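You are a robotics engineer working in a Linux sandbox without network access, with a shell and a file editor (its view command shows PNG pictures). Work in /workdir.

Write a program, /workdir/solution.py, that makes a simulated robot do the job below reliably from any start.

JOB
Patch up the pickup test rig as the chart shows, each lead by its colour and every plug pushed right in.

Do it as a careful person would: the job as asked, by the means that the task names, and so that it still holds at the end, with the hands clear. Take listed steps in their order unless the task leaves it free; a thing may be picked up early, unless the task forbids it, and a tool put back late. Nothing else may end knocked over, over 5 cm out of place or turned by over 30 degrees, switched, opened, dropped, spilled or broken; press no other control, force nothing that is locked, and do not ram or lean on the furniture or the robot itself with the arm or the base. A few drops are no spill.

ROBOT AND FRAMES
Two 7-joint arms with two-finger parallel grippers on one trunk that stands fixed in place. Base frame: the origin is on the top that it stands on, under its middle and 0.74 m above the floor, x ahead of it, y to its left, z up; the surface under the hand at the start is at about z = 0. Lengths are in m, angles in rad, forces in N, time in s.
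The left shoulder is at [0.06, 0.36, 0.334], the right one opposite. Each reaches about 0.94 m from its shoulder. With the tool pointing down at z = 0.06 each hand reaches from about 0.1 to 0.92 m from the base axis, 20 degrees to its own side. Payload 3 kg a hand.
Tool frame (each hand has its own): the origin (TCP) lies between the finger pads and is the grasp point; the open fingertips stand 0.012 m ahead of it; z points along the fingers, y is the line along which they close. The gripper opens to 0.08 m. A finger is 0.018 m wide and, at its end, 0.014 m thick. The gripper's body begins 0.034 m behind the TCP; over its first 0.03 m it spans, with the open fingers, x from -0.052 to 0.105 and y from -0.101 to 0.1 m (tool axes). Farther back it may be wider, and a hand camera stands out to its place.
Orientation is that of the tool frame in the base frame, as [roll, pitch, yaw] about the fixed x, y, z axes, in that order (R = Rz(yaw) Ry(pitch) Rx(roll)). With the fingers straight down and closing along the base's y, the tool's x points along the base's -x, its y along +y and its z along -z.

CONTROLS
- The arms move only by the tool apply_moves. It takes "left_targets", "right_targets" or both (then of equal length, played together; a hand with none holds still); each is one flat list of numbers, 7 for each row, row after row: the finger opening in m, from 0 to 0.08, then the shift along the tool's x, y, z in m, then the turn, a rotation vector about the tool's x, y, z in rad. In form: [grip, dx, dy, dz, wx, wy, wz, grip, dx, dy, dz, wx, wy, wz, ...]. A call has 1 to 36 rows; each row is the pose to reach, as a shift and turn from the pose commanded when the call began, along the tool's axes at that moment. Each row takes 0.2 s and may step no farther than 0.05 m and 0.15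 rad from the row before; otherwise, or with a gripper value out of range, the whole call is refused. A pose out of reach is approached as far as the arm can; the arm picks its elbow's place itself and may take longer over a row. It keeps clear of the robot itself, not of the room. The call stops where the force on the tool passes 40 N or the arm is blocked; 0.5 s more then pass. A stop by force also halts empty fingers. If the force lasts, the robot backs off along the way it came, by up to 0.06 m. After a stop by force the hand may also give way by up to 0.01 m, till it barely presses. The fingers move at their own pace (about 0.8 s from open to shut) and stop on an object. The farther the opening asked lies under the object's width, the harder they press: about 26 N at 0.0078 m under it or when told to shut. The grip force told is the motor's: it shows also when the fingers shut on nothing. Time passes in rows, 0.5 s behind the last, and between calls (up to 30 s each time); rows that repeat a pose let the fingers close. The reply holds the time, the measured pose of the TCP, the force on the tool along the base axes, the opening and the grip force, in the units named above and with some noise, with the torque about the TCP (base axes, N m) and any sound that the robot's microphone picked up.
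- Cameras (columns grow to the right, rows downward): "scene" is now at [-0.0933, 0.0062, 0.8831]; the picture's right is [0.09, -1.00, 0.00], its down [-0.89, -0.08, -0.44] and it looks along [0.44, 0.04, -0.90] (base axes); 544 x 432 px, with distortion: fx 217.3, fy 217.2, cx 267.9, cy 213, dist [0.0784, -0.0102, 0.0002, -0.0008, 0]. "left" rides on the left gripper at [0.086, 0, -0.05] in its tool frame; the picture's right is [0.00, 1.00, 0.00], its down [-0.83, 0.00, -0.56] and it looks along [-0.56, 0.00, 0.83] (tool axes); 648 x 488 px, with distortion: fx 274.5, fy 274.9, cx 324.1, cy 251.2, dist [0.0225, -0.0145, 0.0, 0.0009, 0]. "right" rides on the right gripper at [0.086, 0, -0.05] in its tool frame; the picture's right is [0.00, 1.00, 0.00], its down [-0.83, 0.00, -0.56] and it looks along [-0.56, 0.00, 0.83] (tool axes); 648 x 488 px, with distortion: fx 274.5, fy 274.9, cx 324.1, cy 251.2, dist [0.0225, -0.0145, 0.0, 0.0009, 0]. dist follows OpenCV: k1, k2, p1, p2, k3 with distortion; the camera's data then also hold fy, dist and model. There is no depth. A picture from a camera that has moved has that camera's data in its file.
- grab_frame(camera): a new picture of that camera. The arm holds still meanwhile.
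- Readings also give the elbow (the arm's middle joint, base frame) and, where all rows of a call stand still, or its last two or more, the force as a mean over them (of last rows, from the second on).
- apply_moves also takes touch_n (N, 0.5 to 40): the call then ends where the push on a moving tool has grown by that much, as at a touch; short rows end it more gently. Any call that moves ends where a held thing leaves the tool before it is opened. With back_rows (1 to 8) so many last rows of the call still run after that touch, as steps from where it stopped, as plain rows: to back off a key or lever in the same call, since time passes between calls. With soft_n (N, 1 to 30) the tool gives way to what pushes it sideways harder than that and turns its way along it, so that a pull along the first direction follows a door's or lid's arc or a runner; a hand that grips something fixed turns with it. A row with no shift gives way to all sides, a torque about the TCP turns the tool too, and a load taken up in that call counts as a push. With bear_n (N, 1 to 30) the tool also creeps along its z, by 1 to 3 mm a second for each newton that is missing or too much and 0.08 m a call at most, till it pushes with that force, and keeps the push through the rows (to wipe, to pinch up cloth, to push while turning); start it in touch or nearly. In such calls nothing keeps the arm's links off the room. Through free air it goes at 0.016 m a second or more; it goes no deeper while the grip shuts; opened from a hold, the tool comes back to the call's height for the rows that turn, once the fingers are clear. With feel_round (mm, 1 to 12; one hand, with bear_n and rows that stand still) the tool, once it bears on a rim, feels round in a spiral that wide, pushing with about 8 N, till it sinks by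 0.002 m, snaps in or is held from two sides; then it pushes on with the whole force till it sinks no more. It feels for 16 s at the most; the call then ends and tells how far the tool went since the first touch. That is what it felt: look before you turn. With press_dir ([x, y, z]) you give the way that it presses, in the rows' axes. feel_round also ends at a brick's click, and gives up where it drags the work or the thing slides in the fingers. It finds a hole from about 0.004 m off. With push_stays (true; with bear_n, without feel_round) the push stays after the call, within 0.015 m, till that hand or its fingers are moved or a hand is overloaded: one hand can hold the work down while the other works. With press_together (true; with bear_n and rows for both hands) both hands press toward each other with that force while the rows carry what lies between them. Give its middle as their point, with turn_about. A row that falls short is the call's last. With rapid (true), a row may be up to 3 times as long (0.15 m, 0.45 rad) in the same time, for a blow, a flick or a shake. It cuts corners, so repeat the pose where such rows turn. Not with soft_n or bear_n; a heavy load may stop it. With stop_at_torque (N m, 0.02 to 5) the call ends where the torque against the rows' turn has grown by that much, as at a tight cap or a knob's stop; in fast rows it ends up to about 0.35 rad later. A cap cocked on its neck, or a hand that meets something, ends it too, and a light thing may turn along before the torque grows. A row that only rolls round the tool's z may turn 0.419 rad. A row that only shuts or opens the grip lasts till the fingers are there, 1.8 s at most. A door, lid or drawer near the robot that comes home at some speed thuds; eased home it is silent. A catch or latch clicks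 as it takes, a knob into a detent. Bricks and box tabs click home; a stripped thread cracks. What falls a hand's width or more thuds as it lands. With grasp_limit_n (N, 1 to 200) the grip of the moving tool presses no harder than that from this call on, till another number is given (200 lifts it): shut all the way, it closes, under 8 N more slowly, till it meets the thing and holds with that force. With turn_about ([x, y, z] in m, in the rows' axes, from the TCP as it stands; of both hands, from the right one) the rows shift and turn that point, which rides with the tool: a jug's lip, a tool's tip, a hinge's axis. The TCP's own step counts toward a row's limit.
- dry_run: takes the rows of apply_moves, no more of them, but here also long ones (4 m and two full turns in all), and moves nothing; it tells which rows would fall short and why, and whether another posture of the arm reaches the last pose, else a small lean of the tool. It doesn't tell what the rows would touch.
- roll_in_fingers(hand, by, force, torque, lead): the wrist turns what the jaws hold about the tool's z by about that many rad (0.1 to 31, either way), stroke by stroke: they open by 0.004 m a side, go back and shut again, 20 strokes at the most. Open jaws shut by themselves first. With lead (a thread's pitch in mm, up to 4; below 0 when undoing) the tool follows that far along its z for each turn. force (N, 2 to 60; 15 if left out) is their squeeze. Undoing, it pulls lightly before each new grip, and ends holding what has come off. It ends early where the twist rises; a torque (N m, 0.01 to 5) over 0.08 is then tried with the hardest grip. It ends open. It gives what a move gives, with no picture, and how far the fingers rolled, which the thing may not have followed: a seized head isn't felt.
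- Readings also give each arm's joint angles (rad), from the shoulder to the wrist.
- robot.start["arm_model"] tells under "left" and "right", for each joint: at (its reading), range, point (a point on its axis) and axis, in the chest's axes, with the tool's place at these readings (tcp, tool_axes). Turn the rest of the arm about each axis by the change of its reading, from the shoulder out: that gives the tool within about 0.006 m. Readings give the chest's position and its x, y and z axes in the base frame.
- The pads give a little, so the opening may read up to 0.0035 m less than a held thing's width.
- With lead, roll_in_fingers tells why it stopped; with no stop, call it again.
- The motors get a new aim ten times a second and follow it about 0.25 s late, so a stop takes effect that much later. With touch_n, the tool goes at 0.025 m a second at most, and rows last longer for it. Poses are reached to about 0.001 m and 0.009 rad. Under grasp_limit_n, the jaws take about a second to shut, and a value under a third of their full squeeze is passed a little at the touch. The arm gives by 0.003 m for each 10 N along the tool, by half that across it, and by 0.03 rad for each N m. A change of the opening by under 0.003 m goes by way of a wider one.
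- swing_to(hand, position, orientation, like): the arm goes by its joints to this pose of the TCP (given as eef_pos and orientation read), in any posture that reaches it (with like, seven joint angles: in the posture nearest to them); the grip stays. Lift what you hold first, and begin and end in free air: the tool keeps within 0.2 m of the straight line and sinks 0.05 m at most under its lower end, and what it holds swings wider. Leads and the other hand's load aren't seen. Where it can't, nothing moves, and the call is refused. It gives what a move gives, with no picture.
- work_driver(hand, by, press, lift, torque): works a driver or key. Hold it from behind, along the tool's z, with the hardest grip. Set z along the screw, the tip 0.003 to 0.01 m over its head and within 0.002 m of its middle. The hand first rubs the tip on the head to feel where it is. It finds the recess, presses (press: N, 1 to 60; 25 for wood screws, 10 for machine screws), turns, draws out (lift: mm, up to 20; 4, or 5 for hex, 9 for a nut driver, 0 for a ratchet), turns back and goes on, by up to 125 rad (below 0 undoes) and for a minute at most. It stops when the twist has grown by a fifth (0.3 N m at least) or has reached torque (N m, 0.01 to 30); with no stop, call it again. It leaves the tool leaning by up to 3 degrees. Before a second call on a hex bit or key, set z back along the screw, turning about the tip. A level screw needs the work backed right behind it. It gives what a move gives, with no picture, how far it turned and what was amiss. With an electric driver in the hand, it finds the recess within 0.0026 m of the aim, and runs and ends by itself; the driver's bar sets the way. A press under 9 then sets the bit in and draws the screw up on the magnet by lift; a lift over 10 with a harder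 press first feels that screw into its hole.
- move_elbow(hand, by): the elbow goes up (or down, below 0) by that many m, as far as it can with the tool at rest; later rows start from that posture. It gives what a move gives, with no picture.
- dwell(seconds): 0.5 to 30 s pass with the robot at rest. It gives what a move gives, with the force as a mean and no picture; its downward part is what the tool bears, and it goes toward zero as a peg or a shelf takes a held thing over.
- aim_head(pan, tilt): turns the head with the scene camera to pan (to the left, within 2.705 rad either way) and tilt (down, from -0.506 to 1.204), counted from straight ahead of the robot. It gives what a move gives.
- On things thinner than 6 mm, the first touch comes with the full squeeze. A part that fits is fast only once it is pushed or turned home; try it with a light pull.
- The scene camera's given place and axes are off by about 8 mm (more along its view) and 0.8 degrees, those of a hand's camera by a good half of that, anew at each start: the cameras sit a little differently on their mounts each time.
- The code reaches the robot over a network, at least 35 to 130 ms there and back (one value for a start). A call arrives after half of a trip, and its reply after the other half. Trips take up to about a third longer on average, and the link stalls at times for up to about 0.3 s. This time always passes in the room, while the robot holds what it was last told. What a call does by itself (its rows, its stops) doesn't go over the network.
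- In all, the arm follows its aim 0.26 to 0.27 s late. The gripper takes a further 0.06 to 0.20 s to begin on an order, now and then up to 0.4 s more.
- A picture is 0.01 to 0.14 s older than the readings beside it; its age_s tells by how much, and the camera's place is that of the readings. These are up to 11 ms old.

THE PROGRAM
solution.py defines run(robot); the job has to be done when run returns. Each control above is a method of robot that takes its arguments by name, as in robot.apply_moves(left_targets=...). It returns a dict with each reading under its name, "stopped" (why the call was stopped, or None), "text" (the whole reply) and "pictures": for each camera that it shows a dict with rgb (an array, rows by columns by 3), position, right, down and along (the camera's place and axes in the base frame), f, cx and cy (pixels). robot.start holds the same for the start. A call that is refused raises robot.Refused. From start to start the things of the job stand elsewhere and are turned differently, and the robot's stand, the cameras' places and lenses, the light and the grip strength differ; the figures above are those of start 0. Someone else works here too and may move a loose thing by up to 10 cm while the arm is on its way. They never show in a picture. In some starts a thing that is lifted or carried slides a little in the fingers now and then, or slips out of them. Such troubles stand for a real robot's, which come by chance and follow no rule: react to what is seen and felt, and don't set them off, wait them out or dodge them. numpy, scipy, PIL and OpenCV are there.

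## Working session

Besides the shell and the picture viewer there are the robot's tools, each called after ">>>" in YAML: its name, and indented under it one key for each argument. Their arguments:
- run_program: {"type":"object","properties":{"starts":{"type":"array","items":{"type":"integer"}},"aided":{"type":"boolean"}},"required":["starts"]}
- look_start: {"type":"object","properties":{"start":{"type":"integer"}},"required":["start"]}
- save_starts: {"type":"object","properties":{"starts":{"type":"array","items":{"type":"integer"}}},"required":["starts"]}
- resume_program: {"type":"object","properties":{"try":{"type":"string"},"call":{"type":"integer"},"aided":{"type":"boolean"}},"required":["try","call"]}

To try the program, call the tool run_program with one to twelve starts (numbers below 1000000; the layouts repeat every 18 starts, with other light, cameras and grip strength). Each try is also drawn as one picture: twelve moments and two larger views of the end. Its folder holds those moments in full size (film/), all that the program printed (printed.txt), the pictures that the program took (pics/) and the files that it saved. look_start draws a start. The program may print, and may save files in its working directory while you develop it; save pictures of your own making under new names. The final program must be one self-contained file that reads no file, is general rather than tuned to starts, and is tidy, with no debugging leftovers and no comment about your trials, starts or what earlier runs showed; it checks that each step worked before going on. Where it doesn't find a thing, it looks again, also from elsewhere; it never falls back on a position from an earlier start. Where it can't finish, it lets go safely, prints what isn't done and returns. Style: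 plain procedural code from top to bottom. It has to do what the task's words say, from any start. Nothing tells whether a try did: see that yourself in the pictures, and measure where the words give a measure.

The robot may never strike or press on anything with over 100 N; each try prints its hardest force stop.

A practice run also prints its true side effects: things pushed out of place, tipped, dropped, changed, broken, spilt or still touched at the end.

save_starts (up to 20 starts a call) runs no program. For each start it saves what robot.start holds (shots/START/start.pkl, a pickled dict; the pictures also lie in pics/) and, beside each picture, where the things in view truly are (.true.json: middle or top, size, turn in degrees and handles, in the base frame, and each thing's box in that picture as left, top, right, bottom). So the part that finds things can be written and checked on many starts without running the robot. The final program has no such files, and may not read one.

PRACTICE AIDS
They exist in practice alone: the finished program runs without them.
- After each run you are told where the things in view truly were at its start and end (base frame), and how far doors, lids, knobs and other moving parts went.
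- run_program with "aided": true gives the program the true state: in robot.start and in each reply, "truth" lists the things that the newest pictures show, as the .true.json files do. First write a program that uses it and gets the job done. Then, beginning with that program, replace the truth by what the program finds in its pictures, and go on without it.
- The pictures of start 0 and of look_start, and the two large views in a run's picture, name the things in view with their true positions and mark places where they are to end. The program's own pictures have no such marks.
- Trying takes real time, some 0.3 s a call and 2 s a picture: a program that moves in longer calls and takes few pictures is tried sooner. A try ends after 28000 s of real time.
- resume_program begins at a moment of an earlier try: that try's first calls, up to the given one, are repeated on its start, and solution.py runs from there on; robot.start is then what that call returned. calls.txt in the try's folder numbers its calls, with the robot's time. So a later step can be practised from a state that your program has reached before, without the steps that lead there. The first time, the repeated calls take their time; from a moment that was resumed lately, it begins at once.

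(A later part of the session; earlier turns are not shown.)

```bash
cd /workdir && ls && wc -l dev/main.py && cat dev/main.py | sed -n 1,420p
```

```text
dev
pics
runs
shots
solution.py
start0
1189 dev/main.py
"""Patch up the pickup test rig as its chart shows.

The hand's camera is calibrated on the rig's sockets and the wiring is read off the chart.
Then, in an order that buries no loose plug under a finished lead, each plug is found, gripped
by its barrel, measured in the fingers and pushed home. At the end every seat is looked at.
"""
import functools
import itertools

import cv2
import numpy as np
from scipy import ndimage
from scipy.optimize import least_squares
from scipy.spatial.transform import Rotation

UP = np.array([0.0, 0.0, 1.0])

# The rig: its sockets from left to right, and how far each lies to the left of selector B.
SOCKET_NAMES = ("plank NECK", "plank BRIDGE", "selector A", "selector B", "selector OUT",
                "tuner IN", "tuner OUT", "amp INPUT", "amp PHONES")
SOCKET_SIDE = np.array([0.228, 0.138, 0.044, 0.0, -0.044, -0.113, -0.159, -0.236, -0.332])
SOCKET_HEIGHT = 0.030
SELECTOR_WIDTH = 0.132
# What the hand keeps out of: from this far ahead of the sockets, from side, to side, up to this height.
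RIG_BOXES = ((-0.003, -0.2, 0.29, 0.06), (0.008, -0.2, 0.29, 0.079),
             (-0.003, -0.385, -0.185, 0.089), (0.028, -0.385, -0.185, 0.11))

# A plug, along its axis from the middle of the barrel.
TIP, SHOULDER, BARREL_FRONT, BARREL_BACK, BOOT_END = 0.052, 0.022, 0.017, -0.0178, -0.029
BARREL_RADIUS = 0.0065
# Its edges as seen from behind: place along it, radius, angle from its top, and whether its
# colour lies inside (1) or outside (-1) of the edge, or the edge is one of the metal (0).
HELD_EDGES = np.array([(along, radius, angle, kind) for along, radius, angles, kind in (
    (BOOT_END, 0.0024, np.linspace(-1.3, 1.3, 9), 1), (BARREL_BACK, 0.004, np.linspace(-1.7, 1.7, 13), -1),
    (BARREL_BACK, 0.0058, (-2.3, -2.0, 2.0, 2.3), 1), (-0.012, BARREL_RADIUS, (-1.6, -1.4, 1.4, 1.6), 1),
    (BARREL_FRONT, 0.0062, np.linspace(-0.9, 0.9, 7), 0),
    (SHOULDER, 0.0064, (-1.2, -1.0, -0.8, -0.6, 0.6, 0.8, 1.0, 1.2), 0),
    (TIP - 0.0022, 0.0032, np.linspace(-1.2, 1.2, 9), 0)) for angle in angles])

# Hue from, hue to (degrees) and least saturation, with the mat balanced to grey.
COLOURS = {"red": (-25, 11, 0.33), "orange": (11, 31, 0.38), "green": (90, 165, 0.18), "blue": (200, 258, 0.2)}

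# The arm and the hand.
SHOULDER_PLACE = (0.06, 0.36)
NEAREST_GRIP = 0.315  # from the shoulder, seen from above
CAMERA_MOUNT = np.array([0.086, 0.0, -0.05])
HAND_OUTLINE = np.array([[x, y, -0.036] for x in (-0.021, 0.021) for y in np.linspace(-0.103, 0.103, 9)]
                        + [[x, y, -0.07] for x in (-0.03, 0.03) for y in np.linspace(-0.103, 0.103, 9)]
                        + [[x, y, z] for x, z in ((-0.053, -0.044), (0.092, -0.048), (0.11, -0.068))
                           for y in (-0.025, 0.025)])
LOOK_DOWN = -0.4      # with this lean the camera looks down on the bench
CARRY_HEIGHT = 0.085
HANG_HEIGHT = 0.41    # a lead that is held this high by one plug hangs clear of the others
OPEN = 0.08


class GiveUp(Exception):
    """The job cannot be finished."""


# ---------------------------------------------------------------- moving

def hand_axes(yaw, lean):
    """The hand's frame: ahead, left and up, with the camera behind and the wrist leaning back by lean."""
    return Rotation.from_euler("yz", [-lean, yaw]).as_matrix()


def tool_axes(yaw, lean):
    return hand_axes(yaw, lean) * [-1, 1, -1]


def heading(yaw, pitch=0.0):
    return np.stack(np.broadcast_arrays(np.cos(yaw) * np.cos(pitch), np.sin(yaw) * np.cos(pitch), np.sin(pitch)), -1)


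def wrap(angle):
    return (angle + np.pi) % (2 * np.pi) - np.pi


def tool_pose(job):
    reading, hand = job["reading"], job["hand"]
    return np.array(reading[hand + "_eef_pos"]), Rotation.from_euler("xyz", reading[hand + "_orientation"]).as_matrix()


def felt(job, name):
    return np.array(job["reading"][job["hand"] + "_" + name])


def aimed(job):
    """The commanded pose as (place, yaw, lean)."""
    place, axes, yaw = job["aim"][job["hand"]]
    return place, yaw, np.arctan2(axes[:, 2] @ heading(yaw), -axes[2, 2])


def rows_along(job, way, grip, step):
    """Rows from the commanded pose through the way's (place, yaw, lean) points."""
    before, rows = aimed(job), []
    for point in way:
        shift, turn = np.linalg.norm(point[0] - before[0]), np.hypot(point[1] - before[1], point[2] - before[2])
        count = max(1, int(np.ceil(max(shift / step, turn / 0.12))))
        for k in range(1, count + 1):
            place, yaw, lean = (a + (b - a) * k / count for a, b in zip(before, point))
            rows.append((grip, place, yaw, lean))
        before = point
    return rows


def as_targets(job, rows):
    start, axes, _ = job["aim"][job["hand"]]
    flat = []
    for grip, place, yaw, lean in rows:
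        flat += [grip, *(axes.T @ (place - start)), *Rotation.from_matrix(axes.T @ tool_axes(yaw, lean)).as_rotvec()]
    return {job["hand"] + "_targets": [float(v) for v in flat]}


def move(job, *way, grip=None, step=0.045, hold=0, **options):
    """Go through the way's (place, yaw, lean) points. Returns why the move was stopped, or None."""
    hand = job["hand"]
    job["grip"][hand] = job["grip"][hand] if grip is None else grip
    rows = rows_along(job, way, job["grip"][hand], step)
    rows += rows[-1:] * hold
    while rows:
        part, rows = rows[:22], rows[22:]
        job["reading"] = job["robot"].apply_moves(**as_targets(job, part), **options)
        job["heard"] += job["reading"].get("heard", "") + " "
        _, goal, yaw, lean = part[-1]
        place, axes = tool_pose(job)
        if job["reading"]["stopped"] or np.linalg.norm(place - goal) > 0.012:
            near = min(part, key=lambda row: np.linalg.norm(row[1] - place)
                       + 0.1 * np.linalg.norm(tool_axes(*row[2:]) - axes))[2]
            job["aim"][hand] = (place, axes, near + wrap(np.arctan2(-axes[0, 1], axes[1, 1]) - near))
            return job["reading"]["stopped"] or "it fell short"
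        job["aim"][hand] = (goal, tool_axes(yaw, lean), yaw)
    return None


def correct(job, point, tolerance):
    """Go to a point in free air and take out what the measured pose is still off by."""
    for _ in range(4):
        stopped = move(job, point, hold=1)
        place, axes = tool_pose(job)
        if stopped or np.linalg.norm(place - point[0]) < tolerance:
            return stopped
        job["aim"][job["hand"]] = (place, axes, point[1])
    return None


def in_reach(job, *way):
    rows = rows_along(job, way, job["grip"][job["hand"]], 0.15)
    keep = sorted(set(np.linspace(0, len(rows) - 1, 30).round().astype(int)))
    return "fall short" not in job["robot"].dry_run(**as_targets(job, [rows[k] for k in keep]))["text"]


def rise(job, height):
    """Straight up to at least this height."""
    place, yaw, lean = aimed(job)
    if place[2] < height - 0.002:
        move(job, (np.array([place[0], place[1], height]), yaw, lean))


def from_shoulder(job, place):
    """How far a place lies ahead of the working arm's shoulder, and in from it."""
    return place[0] - SHOULDER_PLACE[0], SHOULDER_PLACE[1] - place[1] * (1 if job["hand"] == "left" else -1)


def cramped(job, place):
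    """By how much a place lies too near the shoulder for an upright grip."""
    return max(NEAREST_GRIP - np.hypot(*from_shoulder(job, place)), 0)


def straighten(job):
    """Rise high above the bench, and swing the elbow and the wrist back into line."""
    hand = job["hand"]
    rise(job, 0.28)
    place, axes = aimed(job)[0], tool_axes(job["yaw"], LOOK_DOWN)
    bearing = np.arctan2(*from_shoulder(job, place)[::-1])
    if place[2] > 0.2:
        try:
            job["reading"] = job["robot"].swing_to(
                hand=hand, position=list(place), orientation=list(Rotation.from_matrix(axes).as_euler("xyz")),
                like=[bearing, 0.0, 0.0, 2.2, 0.0, 1.3, bearing])
        except job["robot"].Refused:
            return
        job["aim"][hand] = (place, axes, job["yaw"])


def park(job, hand):
    working, job["hand"] = job["hand"], hand
    rise(job, 0.32)
    move(job, (np.array([0.38, 0.6 if hand == "left" else -0.6, 0.34]), 0.0, 0.0), grip=OPEN)
    job["hand"] = working


# ---------------------------------------------------------------- cameras

def as_view(picture):
    view = dict(picture, pos=np.array(picture["position"], float),
                axes=np.array([picture["right"], picture["down"], picture["along"]], float))
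    view["image"] = cv2.GaussianBlur(picture["rgb"].astype(np.float32), (0, 0), 0.6)
    return view


def shifted(view, fix):
    """The view with its camera shifted and turned on its mount."""
    return dict(view, pos=view["pos"] + fix[:3] @ view["axes"],
                axes=Rotation.from_rotvec(fix[3:]).as_matrix() @ view["axes"])


def look(job):
    """A picture from the working hand, which has to be at rest."""
    hand = job["hand"]
    view = as_view(job["robot"].grab_frame(camera=hand)["pictures"][hand])
    place, axes = tool_pose(job)
    view["pos"] = place + axes @ CAMERA_MOUNT
    view["balance"] = job["balance"].get(hand, np.ones(3))
    return shifted(view, job["fix"].get(hand, np.zeros(6)))


def look_down(job, over, height):
    """A picture from this height, with the camera a little short of the point over."""
    axes = tool_axes(job["yaw"], LOOK_DOWN)
    place = np.array([over[0], over[1], height]) - 0.1 * height * heading(job["yaw"]) - axes @ CAMERA_MOUNT
    stopped = move(job, (place, job["yaw"], LOOK_DOWN), grip=OPEN, hold=2)
    joints = np.abs(felt(job, "joint angles"))
    if (stopped or place[2] > 0.25) and (joints[2] > 0.35 or joints[4] > 1.0):
        straighten(job)
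        move(job, (place, job["yaw"], LOOK_DOWN), hold=2)
    return look(job)


def project(view, points):
    local = (points - view["pos"]) @ view["axes"].T
    depth = np.maximum(local[..., 2], 1e-3)
    x, y = local[..., 0] / depth, local[..., 1] / depth
    k1, k2, p1, p2, k3 = view.get("dist", np.zeros(5))
    r2 = np.minimum(x * x + y * y, 2.6)
    radial = 1 + r2 * (k1 + r2 * (k2 + r2 * k3))
    u = x * radial + 2 * p1 * x * y + p2 * (r2 + 2 * x * x)
    v = y * radial + p1 * (r2 + 2 * y * y) + 2 * p2 * x * y
    return np.stack([view["f"] * u + view["cx"], view.get("fy", view["f"]) * v + view["cy"]], -1)


def sample(image, pixels):
    """The image at these pixel places, and 0 outside it."""
    flat = np.clip(pixels.reshape(-1, 2), -10, 5000).astype(np.float32)
    grid = np.pad(flat, ((0, -len(flat) % 1024), (0, 0))).reshape(-1, 1024, 2)
    values = cv2.remap(image, grid, None, cv2.INTER_LINEAR).reshape(-1, *image.shape[2:])
    return values[:len(flat)].reshape(*pixels.shape[:-1], *image.shape[2:])


def in_picture(view, pixels):
    height, width = view["image"].shape[:2]
    return (pixels > 2).all(-1) & (pixels < [width - 3, height - 3]).all(-1)


def hues(view):
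    """Hue in degrees, chroma and saturation of each pixel."""
    image = view["image"] * np.float32(view.get("balance", 1))
    a = image[..., 0] - (image[..., 1] + image[..., 2]) / 2
    b = (image[..., 1] - image[..., 2]) * np.float32(0.866)
    chroma = np.hypot(a, b)
    return (np.degrees(np.arctan2(b, a)) + 60) % 360 - 60, chroma, chroma / (image.max(-1) + 15)


def colour_maps(view):
    """For each lead colour: how surely each pixel has it (0 to 1), and how much of it the pixel holds."""
    if "sure" not in view:
        hue, chroma, saturation = hues(view)
        view["sure"], view["amount"], view["tinted"] = {}, {}, {}
        for colour, (low, high, least) in COLOURS.items():
            window = np.clip(0.5 + np.minimum(hue - low, high - hue) / 4, 0, 1)
            view["amount"][colour] = amount = window * chroma
            share = amount / (cv2.dilate(amount, np.ones((7, 7))) + 1)    # leaves out the blur round thin things
            view["tinted"][colour] = np.clip(0.5 + (saturation - least) / 0.12, 0, window)
            view["sure"][colour] = np.clip(0.5 + (share - 0.5) / 0.25, 0, view["tinted"][colour])
        view["any"] = np.minimum(sum(view["sure"].values()), 1)
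    return view["sure"], view["amount"]


def plane(origin, across, down, a_range, b_range, cell):
    """A grid of points: columns along across, rows along down."""
    a, b = np.arange(a_range[0], a_range[1] + cell / 2, cell), np.arange(b_range[0], b_range[1] + cell / 2, cell)
    return origin + a[None, :, None] * across + b[:, None, None] * down


# ---------------------------------------------------------------- the rig and its chart

def on_rig(job, ahead, side, up):
    """A place told from the bench under selector B."""
    return job["origin"] + ahead * heading(job["yaw"]) + side * heading(job["yaw"] + np.pi / 2) + up * UP


def rig_coordinates(job, points):
    return (points - job["origin"]) @ np.array([heading(job["yaw"]), heading(job["yaw"] + np.pi / 2), UP]).T


def bench(job, aheads, sides, cell, up=0.003):
    """A grid of points on the bench."""
    return plane(on_rig(job, 0, 0, up), heading(job["yaw"]), heading(job["yaw"] + np.pi / 2), aheads, sides, cell)


def yellow_patches(view, points):
    hue, _, saturation = hues(view)
    yellow = ((hue > 34) & (hue < 58) & (saturation > 0.55)).astype(np.float32)
    count, labels = cv2.connectedComponents((sample(yellow, project(view, points)) > 0.5).astype(np.uint8))
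    sizes = np.bincount(labels.ravel())
    return [points[labels == k] for k in range(1, count) if sizes[k] > 300]


def find_selector(view):
    """The middle of the yellow box's lower front edge, or None."""
    found = []
    for patch in yellow_patches(view, plane(np.zeros(3), np.eye(3)[0], np.eye(3)[1], (0.2, 1.0), (-0.8, 0.8), 0.002)):
        front = np.percentile(patch[:, 0], 1)
        low, high = np.percentile(patch[patch[:, 0] < front + 0.025, 1], [1, 99])
        if front < 0.7 and 0.65 < (high - low) / SELECTOR_WIDTH < 1.4 and np.ptp(patch[:, 0]) > 0.06:
            found.append((-len(patch), front, (low + high) / 2))
    return np.array([*min(found)[1:], 0.0]) if found else None


def find_rig(job):
    robot = job["robot"]
    origin = find_selector(as_view(robot.start["pictures"]["scene"]))
    if origin is None:
        park(job, "left")
        park(job, "right")
        for pan in (0.0, 0.5, -0.5):
            robot.aim_head(pan=pan, tilt=1.0)
            origin = find_selector(as_view(robot.grab_frame(camera="scene")["pictures"]["scene"]))
            if origin is not None:
                break
        else:
            raise GiveUp("the rig is nowhere to be seen")
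    job["origin"] = origin


def find_socket(job, view, guess, reach):
    """The pixel of the dark hole in a bright nut that is nearest to the guess, or None."""
    cell, half = 0.00025, 24
    span = (-reach - half * cell, reach + half * cell)
    points = plane(guess, heading(job["yaw"] + np.pi / 2), UP, span, span, cell)
    pixels = project(view, points)
    grey = np.sqrt(sample(view["image"], pixels).mean(-1) + 4)
    radius = np.hypot(*np.mgrid[-half:half + 1, -half:half + 1]) * cell
    disc = (radius <= half * cell).astype(np.float32)
    shape = np.clip((radius - 0.0037) / 0.0005, -1, 1).astype(np.float32)
    shape = (shape - shape[disc > 0].mean()) * disc
    mean, square = (cv2.filter2D(image, -1, disc / disc.sum()) for image in (grey, grey * grey))
    spread = np.sqrt((np.maximum(square - mean * mean, 0) + 0.05) * disc.sum() * (shape * shape).sum())
    whole = cv2.erode(in_picture(view, pixels).astype(np.uint8), np.ones_like(disc, np.uint8), borderValue=0)
    score = cv2.filter2D(grey, -1, shape) / spread * whole
    row, column = np.unravel_index(score.argmax(), score.shape)
    if score[row, column] < 0.78 or not whole[row - 1:row + 2, column - 1:column + 2].all():
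        return None
    weights = np.maximum(score - score[row, column] + 0.04, 0)[row - 4:row + 5, column - 4:column + 5]
    return np.average(pixels[row - 4:row + 5, column - 4:column + 5].reshape(-1, 2), 0, weights.ravel())


def adjust(job, sightings, fix, slack):
    """Fit the camera's place on its mount, the rig's place and each socket's to the sightings."""
    def sockets_for(values):
        side = heading(values[9] + np.pi / 2)
        return values[6:9] + SOCKET_HEIGHT * UP + SOCKET_SIDE[:, None] * side + values[10:].reshape(-1, 3)

    def misses(values):
        sockets = sockets_for(values)
        seen = [project(shifted(view, values[:6]), sockets[k]) - pixel for view, k, pixel in sightings]
        doubts = [values[:3] / 0.03, values[3:6] / 0.05, [values[8] / 0.02, values[9] / 0.5], values[10:] / slack]
        return np.concatenate(seen + doubts)

    fit = least_squares(misses, np.r_[fix, job["origin"], job["yaw"], np.zeros(27)], loss="soft_l1", f_scale=0.3,
                        x_scale=0.001, max_nfev=60)
    job["origin"], job["yaw"], job["sockets"] = fit.x[6:9], fit.x[9], sockets_for(fit.x)
    return fit.x[:6], np.hypot(*fit.fun[:2 * len(sightings)].reshape(-1, 2).T)


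def sight_sockets(job, views, fix, reach):
    sightings = []
    for view, (k, socket) in itertools.product(views, enumerate(job["sockets"])):
        fixed = shifted(view, fix)
        ray = socket - fixed["pos"]
        if k not in job["plugged"] and np.linalg.norm(ray) < min(0.3, ray @ heading(job["yaw"]) / 0.55):
            pixel = find_socket(job, fixed, socket, reach)
            if pixel is not None:
                sightings.append((view, k, pixel))
    return sightings


def calibrate(job, wider):
    """Look at the sockets from many sides. Returns whether the pictures agree on where they are."""
    hand = job["hand"]
    job["fix"].pop(hand, None)
    views, fix = [], np.zeros(6)
    for ahead, side, up, yaw, lean in ((-0.09, 0.0, 0.115, 0.0, 0.1), (-0.06, 0.19, 0.08, 0.0, 0.1),
                                       (-0.08, 0.14, 0.085, -0.7, 0.1), (-0.06, 0.03, 0.095, 0.0, -0.3),
                                       (-0.06, -0.06, 0.11, 0.0, 0.45), (-0.08, -0.12, 0.085, 0.7, 0.1),
                                       (-0.06, -0.19, 0.08, 0.0, 0.1)):
        point = (on_rig(job, ahead - wider, side + wider, up + wider), job["yaw"] + yaw, lean)
        if in_reach(job, point) and not move(job, point, grip=OPEN, hold=3):
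            views.append(look(job))
            sightings = sight_sockets(job, views[:1], fix, 0.018) if len(views) == 1 else []
            if len(sightings) >= 3:
                fix, _ = adjust(job, sightings, fix, 0.001)
    for reach, slack in ((0.012, 0.001), (0.004, 0.003)):
        sightings = sight_sockets(job, views, fix, reach)
        if len(sightings) < 6:
            return False
        fix, misses = adjust(job, sightings, fix, slack)
    job["fix"][hand] = fix
    return np.median(misses) < 0.5 and len(sightings) > len(SOCKET_NAMES) - len(job["plugged"]) + 4


def take_up(job, hand):
    """Make this the working hand: park the other one, and set up this one's camera."""
    park(job, "right" if hand == "left" else "left")
    job["hand"] = hand
    rise(job, 0.30)
    for attempt in range(3):
        view = look_down(job, on_rig(job, -0.11 - 0.02 * attempt, 0.03 * attempt, 0), 0.36)
        pixels = project(view, bench(job, (-0.25, -0.04), (-0.25, 0.25), 0.005))
```

```bash
cd /workdir && cat dev/lg.py && cat dev/dbg.py
```

```text
import sys,re
for run in sys.argv[1:]:
    print('==',run); out=''; t=0; call=0; last=''
    for l in open(f'/workdir/runs/{run}/log.txt'):
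        l=l.rstrip()
        if l.startswith('    view'):
            m=l.split()
            tag=m[2] if len(m)>2 else ''
            if tag=='survey': out+=(f'\n#{call} {m[1]}' if last!='survey' else f',{m[1][1:]}')
            last=tag
        elif l.startswith('next_step'):
            m=re.match(r'next_step (\w+) \((.*?)\) > (\d) landing (\S+)',l); v=m[2].split()
            out+=f' {m[1]}>{m[3]} ({v[0][:5]} {v[1][:-1]} {v[3]})'+(f' L{float(m[4]):.2f}' if m[4]!='None' else '')
        elif l.startswith('calibrate F'): out+=' CAL-FAIL'
        elif l.startswith('examine None'): out+=' EXAM-NONE'
        elif l.startswith('reachable_grasp'): out+=' g:'+(l.split()[2][:3] if 'cost' in l else 'NONE')
        elif l.startswith('pick None'): out+=' PICK-NONE'
        elif l.startswith('measure_hold'):
            v=l.split()
            out+=' HOLD-NONE' if v[1]=='None' else f' h({float(v[1][1:])*1000:.0f},{float(v[3])*1000:.0f},{v[5][1:-1]})'
        elif l.startswith('seat_gap'): out+=' s'+l.split()[1]+':'+l.split()[2]
        elif l.startswith(('carry F','enter F','press_home F')): out+=' '+l.split()[0].upper()+'-F'
        elif l.startswith(('tug','set_down','start_over')): out+=' '+l.split()[0].upper()
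        elif 'dbg error' in l: out+=' ['+l+']'
        elif l.startswith('    #'):
            call=l.split()[0][1:]; t=l.split()[1]
            if 'TOUCH' in l:
                m=re.search(r'\] (\d+) stopped',l); z=re.search(r'n\d+ \[.*?, .*?, (.*?)\]',l)[1]
                out+=f' T{m[1]}'+(f'@{z}' if m[1] in '45' else '')+('s' if 'snap' in l else '')
            elif 'stopped' in l: out+=' STOP('+l[l.index('stopped'):][:80]+')'
            elif 'reach' in l: out+=' SHORT'
            elif 'swing' in l: out+=' sw'
            elif 'snap' in l: out+=' snap'
            for w in ('pop','thud'):
                if w in l: out+=' '+w.upper()
        elif l.startswith(('Not done','Done')): out+=f'\n{l} t={t} calls={call}'
    print(out)


# ======== development wrapper
import pickle, time
np.set_printoptions(suppress=True, precision=4, linewidth=200)
_print = print
_log = open('log.txt', 'w')
def print(*a):
    _print(*a, file=_log, flush=True)
    if str(a[0]).startswith(('Not done', 'Done', 'SUM')): _print(*a)
DBG = {'n': 0, 'truth': [], 'tag': ''}
class Spy:
    def __init__(s, r): s.r = r; s.start = r.start; s.Refused = r.Refused; s.n = 0
    def __getattr__(s, name):
        f = getattr(s.r, name)
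        def g(**kw):
            out = f(**kw); s.n += 1
            if out.get('truth'): DBG['truth'] = out['truth']
            if name == 'apply_moves':
                h = 'left' if 'left_targets' in kw else 'right'
                print(f"    #{s.n} {out['time_s']} {h[0]} n{len(kw[h+'_targets'])//7}", out[h + '_eef_pos'], 'F', out[h + '_contact_force'], 'g', out[h + '_finger_gap'], 'q', np.round(out[h + '_joint angles'], 1), kw.get('touch_n', ''), (out['stopped'] or '').replace('the force on the tool changed by as much as was asked; the commanded pose now li','TOUCH')[:70], out.get('heard', ''),
                      [k + ':' + str(out[k])[:150] for k in out if not k.startswith(('left_', 'right_', 'left joints', 'right joints', 'time', 'chest', 'head ', 'heard', 'stopped', 'text', 'pictures', 'truth'))] or '')
            elif name == 'swing_to': print(f"    #{s.n} {out['time_s']} swing", out[kw['hand'] + '_eef_pos'], out[kw['hand'] + '_joint angles'], out['stopped'])
            elif name == 'dry_run' and 'short' in out['text']: print('    dry', out['text'][:200])
            return out
        return g
def true_plugs(colour):
    out = []
    for t in DBG['truth']:
        if t['name'] == colour + ' jack plug': out.append((t['centre'], t['yaw'] - 90, t['tilt']))
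    return out
def _wrap(name, show):
    f = globals()[name]
    def g(*a, **k):
        t = time.process_time(); old = DBG['tag']; DBG['tag'] = name
        r = f(*a, **k); DBG['tag'] = old
        try: print(name, show(a, r), f'[{time.process_time()-t:.1f}s]')
        except Exception as e: print(name, 'dbg error', repr(e))
        return r
    globals()[name] = g
_look = look
def look(job):
    v = _look(job); DBG['n'] += 1
    d = {k: x for k, x in v.items() if k not in ('image', 'rgb')}
    d.update(png=cv2.imencode('.png', v['rgb'])[1], tag=DBG['tag'], truth=DBG['truth'], tool=tool_pose(job), call=job['robot'].n, job={k: x for k, x in job.items() if k != 'robot'}, extra=DBG.get('extra'))
    pickle.dump(d, open(f"v{DBG['n']:03d}.pk", 'wb'))
    print(f"    view v{DBG['n']:03d} {DBG['tag']}")
    return v
def P(p): return f'({p[0]:.4f} {p[1]:.4f} {p[2]:.4f} y{np.degrees(p[3]):.0f} p{np.degrees(p[4]):.1f})'
def TC(p): return (p[:3] + 0.0135 * heading(p[3], p[4])).round(4)
_wrap('adjust', lambda a, r: f"n {len(a[1])} fix {r[0]*1000} med {np.median(r[1]):.2f} max {r[1].max():.2f} origin {a[0]['origin']} yaw {a[0]['yaw']:.4f}")
_wrap('calibrate', lambda a, r: f"{r} dev {(rig_coordinates(a[0], a[0]['sockets']) - np.c_[np.zeros(9), SOCKET_SIDE, np.full(9, .03)]).T.round(4).tolist()}")
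_wrap('wires_on_chart', lambda a, r: r)
_wrap('spot_plugs', lambda a, r: ' '.join(f'{c[0]}({p[0]:.3f} {p[1]:.3f} {np.degrees(p[3]):.0f} s{s:.2f})' for c, p, s in r))
_wrap('next_step', lambda a, r: f'{r[0]} {P(r[1])} > {r[2]} landing {r[3]}')
_wrap('fit_plug', lambda a, r: f'{P(r[0])} {r[1].round(2)} centre {TC(r[0])} true {true_plugs(a[2])}')
_wrap('examine', lambda a, r: None if r[0] is None else [round(float(pattern_score(v, a[1], r[0])), 2) for v in r[1]])
_wrap('plan_grasps', lambda a, r: [f'{g:.1f}' for g in sorted(g[0] for g in r)[:1]])
_wrap('reachable_grasp', lambda a, r: r and f'cost {[g[0] for g in a[1] if g[1] is r[0]][0]:.2f} {r[0]} yaw {np.degrees(r[1]):.0f} lean {r[2]} open {r[3]:.3f}')
_wrap('pick', lambda a, r: None if r is None else P(r))
_wrap('measure_hold', lambda a, r: None if r is None else P(r))
_wrap('seat_gap', lambda a, r: f'{a[3]} {r if r is None else round(r * 1000, 2)}')
_wrap('enter', lambda a, r: r[1])
_wrap('survey', lambda a, r: ' '.join(f'{c[0]}({p[0]:.3f} {p[1]:.3f} {np.degrees(p[3]):.0f} s{s:.2f})' for c, p, s in r[0]))
for _n in ('carry', 'press_home', 'tug', 'start_over', 'set_down', 'check_seats', 'free_spot'): _wrap(_n, lambda a, r: r)
_run = run
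def run(robot):
    _run(Spy(robot))
```

```bash
cd /workdir && sed -n 420,800p dev/main.py
```

```text
        pixels = project(view, bench(job, (-0.25, -0.04), (-0.25, 0.25), 0.005))
        mat = np.median(sample(view["image"], pixels)[in_picture(view, pixels)], 0)
        job["balance"][hand] = view["balance"] = mat.mean() / mat
        if not job["plugged"]:
            origin = find_selector(view)
            job["origin"] = job["origin"] if origin is None else origin
            job["sockets"] = np.array([on_rig(job, 0, side, SOCKET_HEIGHT) for side in SOCKET_SIDE])
        if calibrate(job, 0.012 * attempt):
            return
        rise(job, 0.15)
    raise GiveUp("the sockets could not be made out")


def wires_on_chart(job, view):
    """For each colour the two sockets that its wire joins, or None if the chart is not clear."""
    side = heading(job["yaw"] + np.pi / 2)
    patches = yellow_patches(view, plane(on_rig(job, 0.2, 0, 0), side, UP, (-0.4, 0.4), (0.05, 0.4), 0.001))
    if not patches:
        return None
    box = rig_coordinates(job, max(patches, key=len))
    bottom = np.percentile(box[:, 2], 0.5)
    right, left = np.percentile(box[box[:, 2] < bottom + 0.025, 1], [0.5, 99.5])
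    scale = (left - right) / SELECTOR_WIDTH    # the chart draws the rig about to scale
    strip = plane(on_rig(job, 0.2, (left + right) / 2, bottom), side * scale, UP * scale,
                  (-0.38, 0.28), (-0.028, -0.012), 0.001)
    across, ends = np.linspace(-0.38, 0.28, strip.shape[1]), []
    for colour, sure in colour_maps(view)[0].items():
        runs, count = ndimage.label(np.median(sample(sure, project(view, strip)), 0) > 0.5)
        ends += [(colour, across[runs == n].mean()) for n in range(1, count + 1) if 3 < (runs == n).sum() < 22]
    if [colour for colour, _ in ends] != [colour for colour in COLOURS for _ in range(2)]:
        return None
    places = np.array([place for _, place in ends])[:, None]
    misses = min((np.abs(places - stretch * SOCKET_SIDE) for stretch in np.linspace(0.9, 1.2, 31)),
                 key=lambda misses: misses.min(1).sum())
    if misses.min(1).max() > 0.015 or len(set(misses.argmin(1))) < len(ends):
        return None
    return dict(zip(COLOURS, np.sort(misses.argmin(1).reshape(-1, 2)).tolist()))


def read_chart(job):
    rise(job, 0.12)
    for side, up, lean in ((-0.04, 0.24, 0.45), (0.03, 0.28, 0.4), (-0.1, 0.22, 0.55)):
        move(job, (on_rig(job, -0.03, side, up), job["yaw"], lean), grip=OPEN, hold=1)
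        job["wires"] = wires_on_chart(job, look(job))
        if job["wires"]:
            return
    raise GiveUp("the chart could not be read")


# ---------------------------------------------------------------- seeing plugs
# A plug's pose is [x, y, z, yaw, pitch]: the middle of its barrel and the way that its pin points.

def seated_pose(job, k):
    return np.r_[job["sockets"][k] - SHOULDER * heading(job["yaw"]), job["yaw"], 0.0]


def plug_points(poses, local):
    """Points given along, left of and above a plug's axis, for one pose or many."""
    poses = np.asarray(poses)
    axis, left = heading(poses[..., 3], poses[..., 4]), heading(poses[..., 3] + np.pi / 2)
    return poses[..., None, :3] + local @ np.stack([axis, left, np.cross(axis, left)], -2)


def along_plug(pose, distance):
    return pose[:3] + distance * heading(pose[3], pose[4])


def pattern_score(view, colour, poses):
    """How much the picture looks like a plug of this colour at these poses: about 1 for a clear one."""
    own = colour_maps(view)[0][colour]
    grey = view["image"].max(-1)

    def part(image, along, across, up):
        local = np.array([[a, b, up] for a in along for b in across])
        return sample(image, project(view, plug_points(poses, local)))

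    along = np.linspace(-0.015, 0.013, 7)
    barrel = part(own + 0.4 * (view["any"] - own), along, (-0.0042, 0, 0.0042), 0)
    barrel = barrel.reshape(*barrel.shape[:-1], 7, 3).min(-1).mean(-1)
    flanks = np.minimum(part(own, along, (-0.0105,), 0).mean(-1) + part(own, along, (0.0105,), 0).mean(-1), 1.5)
    metal = part(own, (0.0205, 0.026, 0.034, 0.042), (0,), 0.003).mean(-1)
    boot = part(own, (-0.022, -0.0255), (0,), 0.002).mean(-1)
    cable = part(own, (-0.035, -0.039, -0.043), (-0.003, -0.001, 0.001, 0.003), 0)
    cable = cable.reshape(*cable.shape[:-1], 3, 4).max(-1).mean(-1)
    collar, black = (part(grey, places, (0,), up).mean(-1) for places, up in (((0.019, 0.021), 0.005),
                                                                             ((-0.022, -0.0255), 0.002)))
    return (0.7 * barrel - 0.3 * flanks - 0.25 * metal - 0.15 * boot + 0.2 * cable
            + 0.25 * (collar - black) / (collar + black + 10))


def spot_plugs(job, view):
    """The loose plugs in a picture from above, as (colour, pose, score), the clearest first."""
    points = bench(job, (-0.38, -0.008), (-0.55, 0.55), 0.0015, BARREL_RADIUS)
    pixels = project(view, points)
    seated = np.ones(view["image"].shape[:2], np.float32)
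    for k in job["plugged"]:
        for centre in plug_points(seated_pose(job, k), np.outer(np.linspace(-0.022, 0.022, 12), [1, 0, 0])):
            radius = 0.008 * view["f"] / max((centre - view["pos"]) @ view["axes"][2], 0.05)
            cv2.circle(seated, np.clip(project(view, centre), -99, 999).round().astype(int), round(radius), 0, -1)
    shown = np.maximum(cv2.blur(in_picture(view, pixels).astype(np.float32), (27, 27)), 0.4)
    yaws = np.linspace(-np.pi, np.pi, 48, endpoint=False)
    found = []
    for colour, sure in colour_maps(view)[0].items():
        thick = cv2.blur(sample(sure * seated, pixels), (7, 7))
        solid = cv2.blur(sample(view["tinted"][colour], pixels), (27, 27)) > 0.8 * shown    # too broad for a lead
        solid = cv2.dilate(solid.astype(np.uint8), np.ones((55, 55), np.uint8))
        places = points[(cv2.dilate(thick, np.ones((3, 3))) > 0.62) & (solid == 0)]
        if len(places) == 0:
            continue
        poses = np.zeros((len(places), len(yaws), 5))
        poses[..., :3], poses[..., 3] = places[:, None], yaws
        scores = np.concatenate([pattern_score(view, colour, poses[k:k + 200]) for k in range(0, len(poses), 200)])
        poses, scores = poses[np.arange(len(poses)), scores.argmax(1)], scores.max(1)
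        while scores.max() > 0.45:
            best = poses[scores.argmax()]
            found.append((colour, best, scores.max()))
            offset = poses[:, :3] - best[:3]
            scores[(np.abs(offset @ heading(best[3])) < 0.035)
                   & (np.abs(offset @ heading(best[3] + np.pi / 2)) < 0.010)] = 0
    return sorted(found, key=lambda plug: -plug[2])


def outline(view, pose):
    """Points on the edge of a plug's colour in this view, and the picture's direction out of the colour at each."""
    frame = plug_points(pose, np.eye(3)) - pose[:3]
    eye = frame @ (view["pos"] - pose[:3])
    facing = np.arctan2(eye[1], eye[2])

    def radial(angle):
        return np.array([0, np.sin(facing + angle), np.cos(facing + angle)])

    forward = np.array([1.0, 0, 0])
    limb = np.arccos(min(1, BARREL_RADIUS / np.hypot(eye[1], eye[2])))
    edges = [(along * forward + BARREL_RADIUS * radial(side * limb), forward, radial(side * limb))
             for along in np.linspace(-0.014, 0.014, 9) for side in (-1, 1)]
    for along, radius, out, angles in ((BARREL_FRONT, BARREL_RADIUS, 1, np.linspace(-0.8, 0.8, 6)),
                                       (BARREL_BACK, 0.004, -1, np.linspace(-0.6, 0.6, 4)),
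                                       (BOOT_END, 0.0025, 1, (-0.4, 0.4))):
        edges += [(along * forward + radius * radial(a), radial(a + np.pi / 2), out * forward) for a in angles]
    local, tangent, outward = (np.array(column) for column in zip(*edges))
    pixels = project(view, plug_points(pose, local))
    tangent, outward = (project(view, plug_points(pose, local + 1e-4 * way)) - pixels for way in (tangent, outward))
    normal = tangent[:, ::-1] * [1, -1] / np.linalg.norm(tangent, axis=1, keepdims=True)
    return local, normal * np.sign((normal * outward).sum(1, keepdims=True))


def search(score, start, spread, rounds):
    """Climb to the best score by random tries that narrow in; the score is told how far along the search is."""
    random = np.random.default_rng(0)
    best, covariance = np.array(start, float), np.diag(np.square(spread))
    for k in range(rounds):
        tries = random.multivariate_normal(best, covariance, 400)
        scores = score(tries, k / (rounds - 1))
        top = tries[np.argsort(scores)[-40:]]
        best, covariance = top.mean(0), 0.7 * np.cov(top.T) + 0.3 * covariance
    return best


def fit_plug(job, views, colour, guess, spread):
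    """The pose that fits a plug's outline to the pictures, and how much of the outline each one shows."""
    def edge_scores(poses, width):
        scores = []
        for view, (local, normal), full in zip(views, outlines, levels):
            pixels, amount = project(view, plug_points(poses, local)), view["amount"][colour]
            step = sample(amount, pixels - width * normal) - sample(amount, pixels + width * normal)
            scores.append(np.tanh(1.5 * step / full).mean(-1))
        return np.array(scores)

    def score(poses, progress):
        lowest = poses[:, 2] - job["origin"][2] - BARREL_RADIUS - 0.016 * np.abs(poses[:, 4])
        return (edge_scores(poses, 3.5 - 2.5 * min(1, 1.5 * progress)).mean(0)
                - 2 * np.abs(lowest) * (guess[2] < 0.02) - 0.1 * np.abs(poses[:, 4]))

    pose = np.array(guess)
    for scale in (1.0, 0.3):
        outlines = [outline(view, pose) for view in views]
        middle = plug_points(pose, np.outer(np.linspace(-0.014, 0.014, 9), [1, 0, 0]))
        levels = [np.percentile(sample(colour_maps(view)[1][colour], project(view, middle)), 60) + 8 for view in views]
        pose = search(score, pose, np.array(spread) * scale, 9)
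    return pose, edge_scores(pose, 2.0)


def examine(job, colour, guess):
    """Look at a plug closely from both its sides. Returns its pose, None if it is not there, and the two views."""
    across = heading(guess[3] + np.pi / 2) * 0.045
    here = aimed(job)[0]
    sides = sorted((guess[:3] + across, guess[:3] - across), key=lambda place: np.linalg.norm(place - here))
    views = [look_down(job, place, 0.195) for place in sides]
    pose = search(lambda poses, _: sum(pattern_score(view, colour, poses) for view in views), guess,
                  (0.003, 0.003, 0.002, 0.1, 0.01), 5)
    pose, shown = fit_plug(job, views, colour, pose, (0.0015, 0.0015, 0.002, 0.05, 0.06))
    likeness = [pattern_score(view, colour, pose) for view in views]
    return pose if np.mean(shown) > 0.35 and max(likeness) > 0.55 and min(likeness) > 0.3 else None, views


def fit_hold(view, colour, guess):
    """Fit a held plug to a picture whose camera is told in the hand's frame. Returns its pose there, or None."""
    along, radius, angle, kind = HELD_EDGES.T
    amount, shade = colour_maps(view)[1][colour], np.sqrt(view["image"] + 4)
    behind = plane(guess[:3], np.eye(3)[0], np.eye(3)[1], (-0.04, 0), (-0.006, 0.006), 0.001)
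    level = np.percentile(sample(amount, project(view, behind)), 90) + 5

    def edge_scores(backs, width):
        """The poses here are those of the barrel's back end, which is seen best."""
        inner, outer = (np.c_[along - BARREL_BACK, r * np.sin(angle), r * np.cos(angle)]
                        for r in (radius - width, radius + width))
        inner, outer = project(view, plug_points(backs, inner)), project(view, plug_points(backs, outer))
        coloured = 2 * kind * (sample(amount, inner) - sample(amount, outer)) / level
        metal = np.linalg.norm(sample(shade, inner) - sample(shade, outer), axis=-1) / 2.5
        return np.tanh(np.where(kind == 0, metal, coloured))

    def score(backs, progress):
        doubt = ((backs[..., 3] / 0.12) ** 2 + 0.3 * (backs[..., 4] - guess[4]) ** 2
                 + 2 * np.abs(backs[..., 0] - expected[0]))
        return edge_scores(backs, 0.0006 - 0.0003 * progress).mean(-1) - doubt

    expected = np.r_[along_plug(guess, BARREL_BACK), guess[3:]]
    grid = expected + [(x, y, z, 0, 0) for x in np.arange(-0.014, 0.015, 0.002) for y in (-0.0007, 0, 0.0007)
                       for z in np.arange(-0.014, 0.014, 0.0005)]
    back = grid[edge_scores(grid, 0.0008)[:, along < 0].mean(-1).argmax()]
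    back = search(lambda backs, _: edge_scores(backs, 0.0005)[:, along < 0].mean(-1), back,
                  (0.002, 0.0004, 0.0012, 1e-4, 0.05), 6)
    grid = np.array([(*back[:4], pitch) for pitch in np.arange(-0.7, 0.4, 0.005)])
    scores, fits = score(grid, 0.3), []
    for _ in range(3):
        best = grid[scores.argmax()]
        fits.append(search(score, best, (0.001, 0.0003, 0.0007, 0.008, 0.012), 8))
        scores[np.abs(grid[:, 4] - best[4]) < 0.04] = -1
    back = max(fits, key=lambda fit: score(fit, 1.0))
    shown = edge_scores(back, 0.0005)
    clear = shown[along < 0].mean() > 0.4 and shown[along > 0].mean() > 0.3
    return np.r_[along_plug(back, -BARREL_BACK), back[3:]] if clear else None


# ---------------------------------------------------------------- room on the bench

def free_sockets(job, colour):
    return [k for k in job["wires"][colour] if k not in job["plugged"]]


def other_colours(colour):
    return [other for other in COLOURS if other != colour]


def lead_length(job, view, colours, aheads, sides):
    """About how many metres of cable of these colours lie in a part of the bench."""
    pixels = project(view, bench(job, aheads, sides, 0.002))
    return sum(sample(colour_maps(view)[0][colour], pixels).sum() for colour in colours) * 0.002 ** 2 / 0.0045


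def plug_distance(points, pose):
    """How far points lie outside a plug's outline, seen from above."""
    offset = points[..., :2] - pose[:2]
    along, across = offset @ heading(pose[3])[:2], offset @ heading(pose[3] + np.pi / 2)[:2]
    return np.minimum(np.hypot(along - np.clip(along, -0.014, 0.018), across) - BARREL_RADIUS,
                      np.hypot(along - np.clip(along, BOOT_END, TIP), across) - 0.0035)


def seen_in_all(views, images, points):
    """The least value at these points among the views that show them."""
    pixels = [project(view, points) for view in views]
    values = [np.where(in_picture(view, at), sample(image, at), np.inf)
              for view, image, at in zip(views, images, pixels)]
    return np.nan_to_num(np.min(values, 0), posinf=0)


def clutter(job, views, plugs, points):
    """For points on the bench: 1 where a cable lies or hangs, more where a plug does, else 0."""
    cables = 0
    for height in (0.003, 0.011, 0.019, 0.027):
        raised = points * [1, 1, 0] + (job["origin"][2] + height) * UP
        cables = np.maximum(cables, seen_in_all(views, [view["any"] for view in views], raised))
    for pose in plugs:    # a finger that only grazes a loose plug rolls it aside
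        cables = np.where(plug_distance(points, pose) < -0.0015, 4, cables)
    for k in job["plugged"]:
        cables = np.where(plug_distance(points, seated_pose(job, k)) < 0.002, 8, cables)
    return cables


def free_spot(job, view, colour, place):
    """Where, not far from this place, a plug of this colour can lie with room round it for the fingers."""
    here = rig_coordinates(job, place)

    def cost(spot):
        ahead, side = spot
        taken = lead_length(job, view, other_colours(colour), (ahead - 0.05, ahead + 0.06), (side - 0.04, side + 0.04))
        under = any(abs(side - SOCKET_SIDE[k]) < 0.045 for k in job["plugged"])
        taut = any(abs(side - SOCKET_SIDE[k]) > 0.2 for k in job["wires"][colour] if k in job["plugged"])
        return (40 * taken + 2 * under + 9 * taut + 8 * abs(side - here[1]) + 12 * abs(ahead + 0.11)
                + 80 * cramped(job, on_rig(job, ahead, side, 0)))

    return min(itertools.product((-0.075, -0.11, -0.14, -0.17), np.arange(-0.3, 0.4, 0.015)), key=cost)


def clear_of_rig(job, place, yaw, lean, opening, spare=0.0):
    tips = np.array([[x, y, 0.012] for x in (-0.009, 0.009) for y in (-opening / 2 - 0.014, opening / 2 + 0.014)])
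    ahead, side, up = rig_coordinates(job, place + np.r_[HAND_OUTLINE, tips] @ tool_axes(yaw, lean).T).T
    return up[:-4].min() > 0.02 and not any(
        ((ahead > front - spare) & (side > low - spare) & (side < high + spare) & (up < top + spare)).any()
        for front, low, high, top in RIG_BOXES)


def troubles_near(job, place, radius):
    return sum(np.linalg.norm(place[:2] - other[:2]) < radius for other in job["troubles"])


# ---------------------------------------------------------------- picking a plug up
# A hold is a plug's pose in the hand's frame.

def fingertip_drop(lean):
    return 0.012 * np.cos(lean) + 0.009 * abs(np.sin(lean))


def hold_from(pose, place, yaw, lean):
    """The hold that a grip at this pose gives: the fingers centre the plug and turn it square."""
    middle = ((pose[:3] - place) @ heading(pose[3])) * heading(yaw) + (pose[2] - place[2]) * UP
    return np.r_[middle @ hand_axes(yaw, lean), 0.0, pose[4] - lean]


def pin_at(job, hold, k, depth, miss=(0.0, 0.0)):
    """The tool's (place, yaw, lean) with the held plug level and its tip this deep in socket k."""
    yaw, lean = job["yaw"] - hold[3], -hold[4]
    aim = job["sockets"][k] + depth * heading(job["yaw"]) + miss[0] * heading(job["yaw"] + np.pi / 2) + miss[1] * UP
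    return aim - hand_axes(yaw, lean) @ along_plug(hold, TIP), yaw, lean


def goes_in(job, hold, k, spare=0.0):
    """Whether the hand has room to push a plug home that it holds like this."""
    return -hold[4] < 0.55 and clear_of_rig(job, *pin_at(job, hold, k, TIP - SHOULDER), 0.024, spare)


def plan_grasps(job, pose, views, others, k):
    """Ways to grip a plug's barrel, as (cost, place, yaw, lean, opening)."""
    grasps = []
    for along, skew, (spare, shift) in itertools.product(
            (-0.004, 0.001, 0.007, -0.009), (0, -0.2, 0.2, -0.4, 0.4, -0.6, 0.6),
            ((0.016, 0), (0.008, 0), (0.012, 0.004), (0.012, -0.004), (0.03, 0))):
        yaw = wrap(pose[3] + skew)
        opening = 2 * BARREL_RADIUS / np.cos(skew) + 0.018 * np.tan(abs(skew)) + spare
        ahead, left = heading(yaw), heading(yaw + np.pi / 2)
        middle = along_plug(pose, along) + shift * left
        swept = plane(middle, ahead, left, (-0.011, 0.011), (-opening / 2 - 0.015, opening / 2 + 0.015), 0.002)
        cost = (clutter(job, views, others, swept[plug_distance(swept, pose) > 0.002]).sum() / 8
                + 60 * abs(along + 0.004) + 2.5 * abs(skew) + 25 * abs(spare - 0.016) + 50 * abs(shift)
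                + 2 * troubles_near(job, middle, 0.004))
        for lean, dearer in ((0.12, 0), (0.24, 0.3), (0.32, 0.5), (0.03, 0.6), (-0.3, 1)):
            place = middle - 0.0075 * np.tan(lean) * ahead
            place[2] = max(job["origin"][2] + fingertip_drop(lean) + 0.0011, middle[2] + 0.005)
            if cost < 4.5 and clear_of_rig(job, place, yaw, lean, opening):
                fits = goes_in(job, hold_from(pose, place, yaw, lean) + [0, 0, 0, 0, 0.02], k, 0.002)
                grasps.append((cost + dearer + (0 if fits else 3), place, yaw, lean, opening))
    return grasps


def reachable_grasp(job, grasps):
    """The best grasp that the arm can make, with its yaw wound the way the wrist allows, or None."""
    tried = set()
    for _, place, yaw, lean, opening in sorted(grasps, key=lambda grasp: grasp[0]):
        if (yaw, lean) not in tried:
            tried.add((yaw, lean))
            for wound in [yaw] + [yaw - np.sign(yaw) * 2 * np.pi] * int(abs(yaw) > 1.5):
                if in_reach(job, (place + 0.09 * UP, wound, lean), (place, wound, lean)):
                    return place, wound, lean, opening
    return None


def reach_down(job, place, yaw, lean, opening):
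    """Lower the open fingers to a place, and spread aside what they land on. Returns how far they stay above it."""
    move(job, (place + 0.03 * UP, yaw, lean), step=0.02)
    for last in (False, False, True):
        if not move(job, (place + 0.002 * UP, yaw, lean), step=0.005, touch_n=5):
            move(job, (place, yaw, lean), step=0.0007, touch_n=5)
        reached = aimed(job)[0]
        if reached[2] - place[2] < 0.002 or last:
            return reached[2] - place[2]
        move(job, (reached, yaw, lean), grip=min(opening + 0.024, OPEN))
        move(job, (reached + 0.008 * UP, yaw, lean))
        move(job, (reached + 0.008 * UP, yaw, lean), grip=opening)


def holding(job):
```

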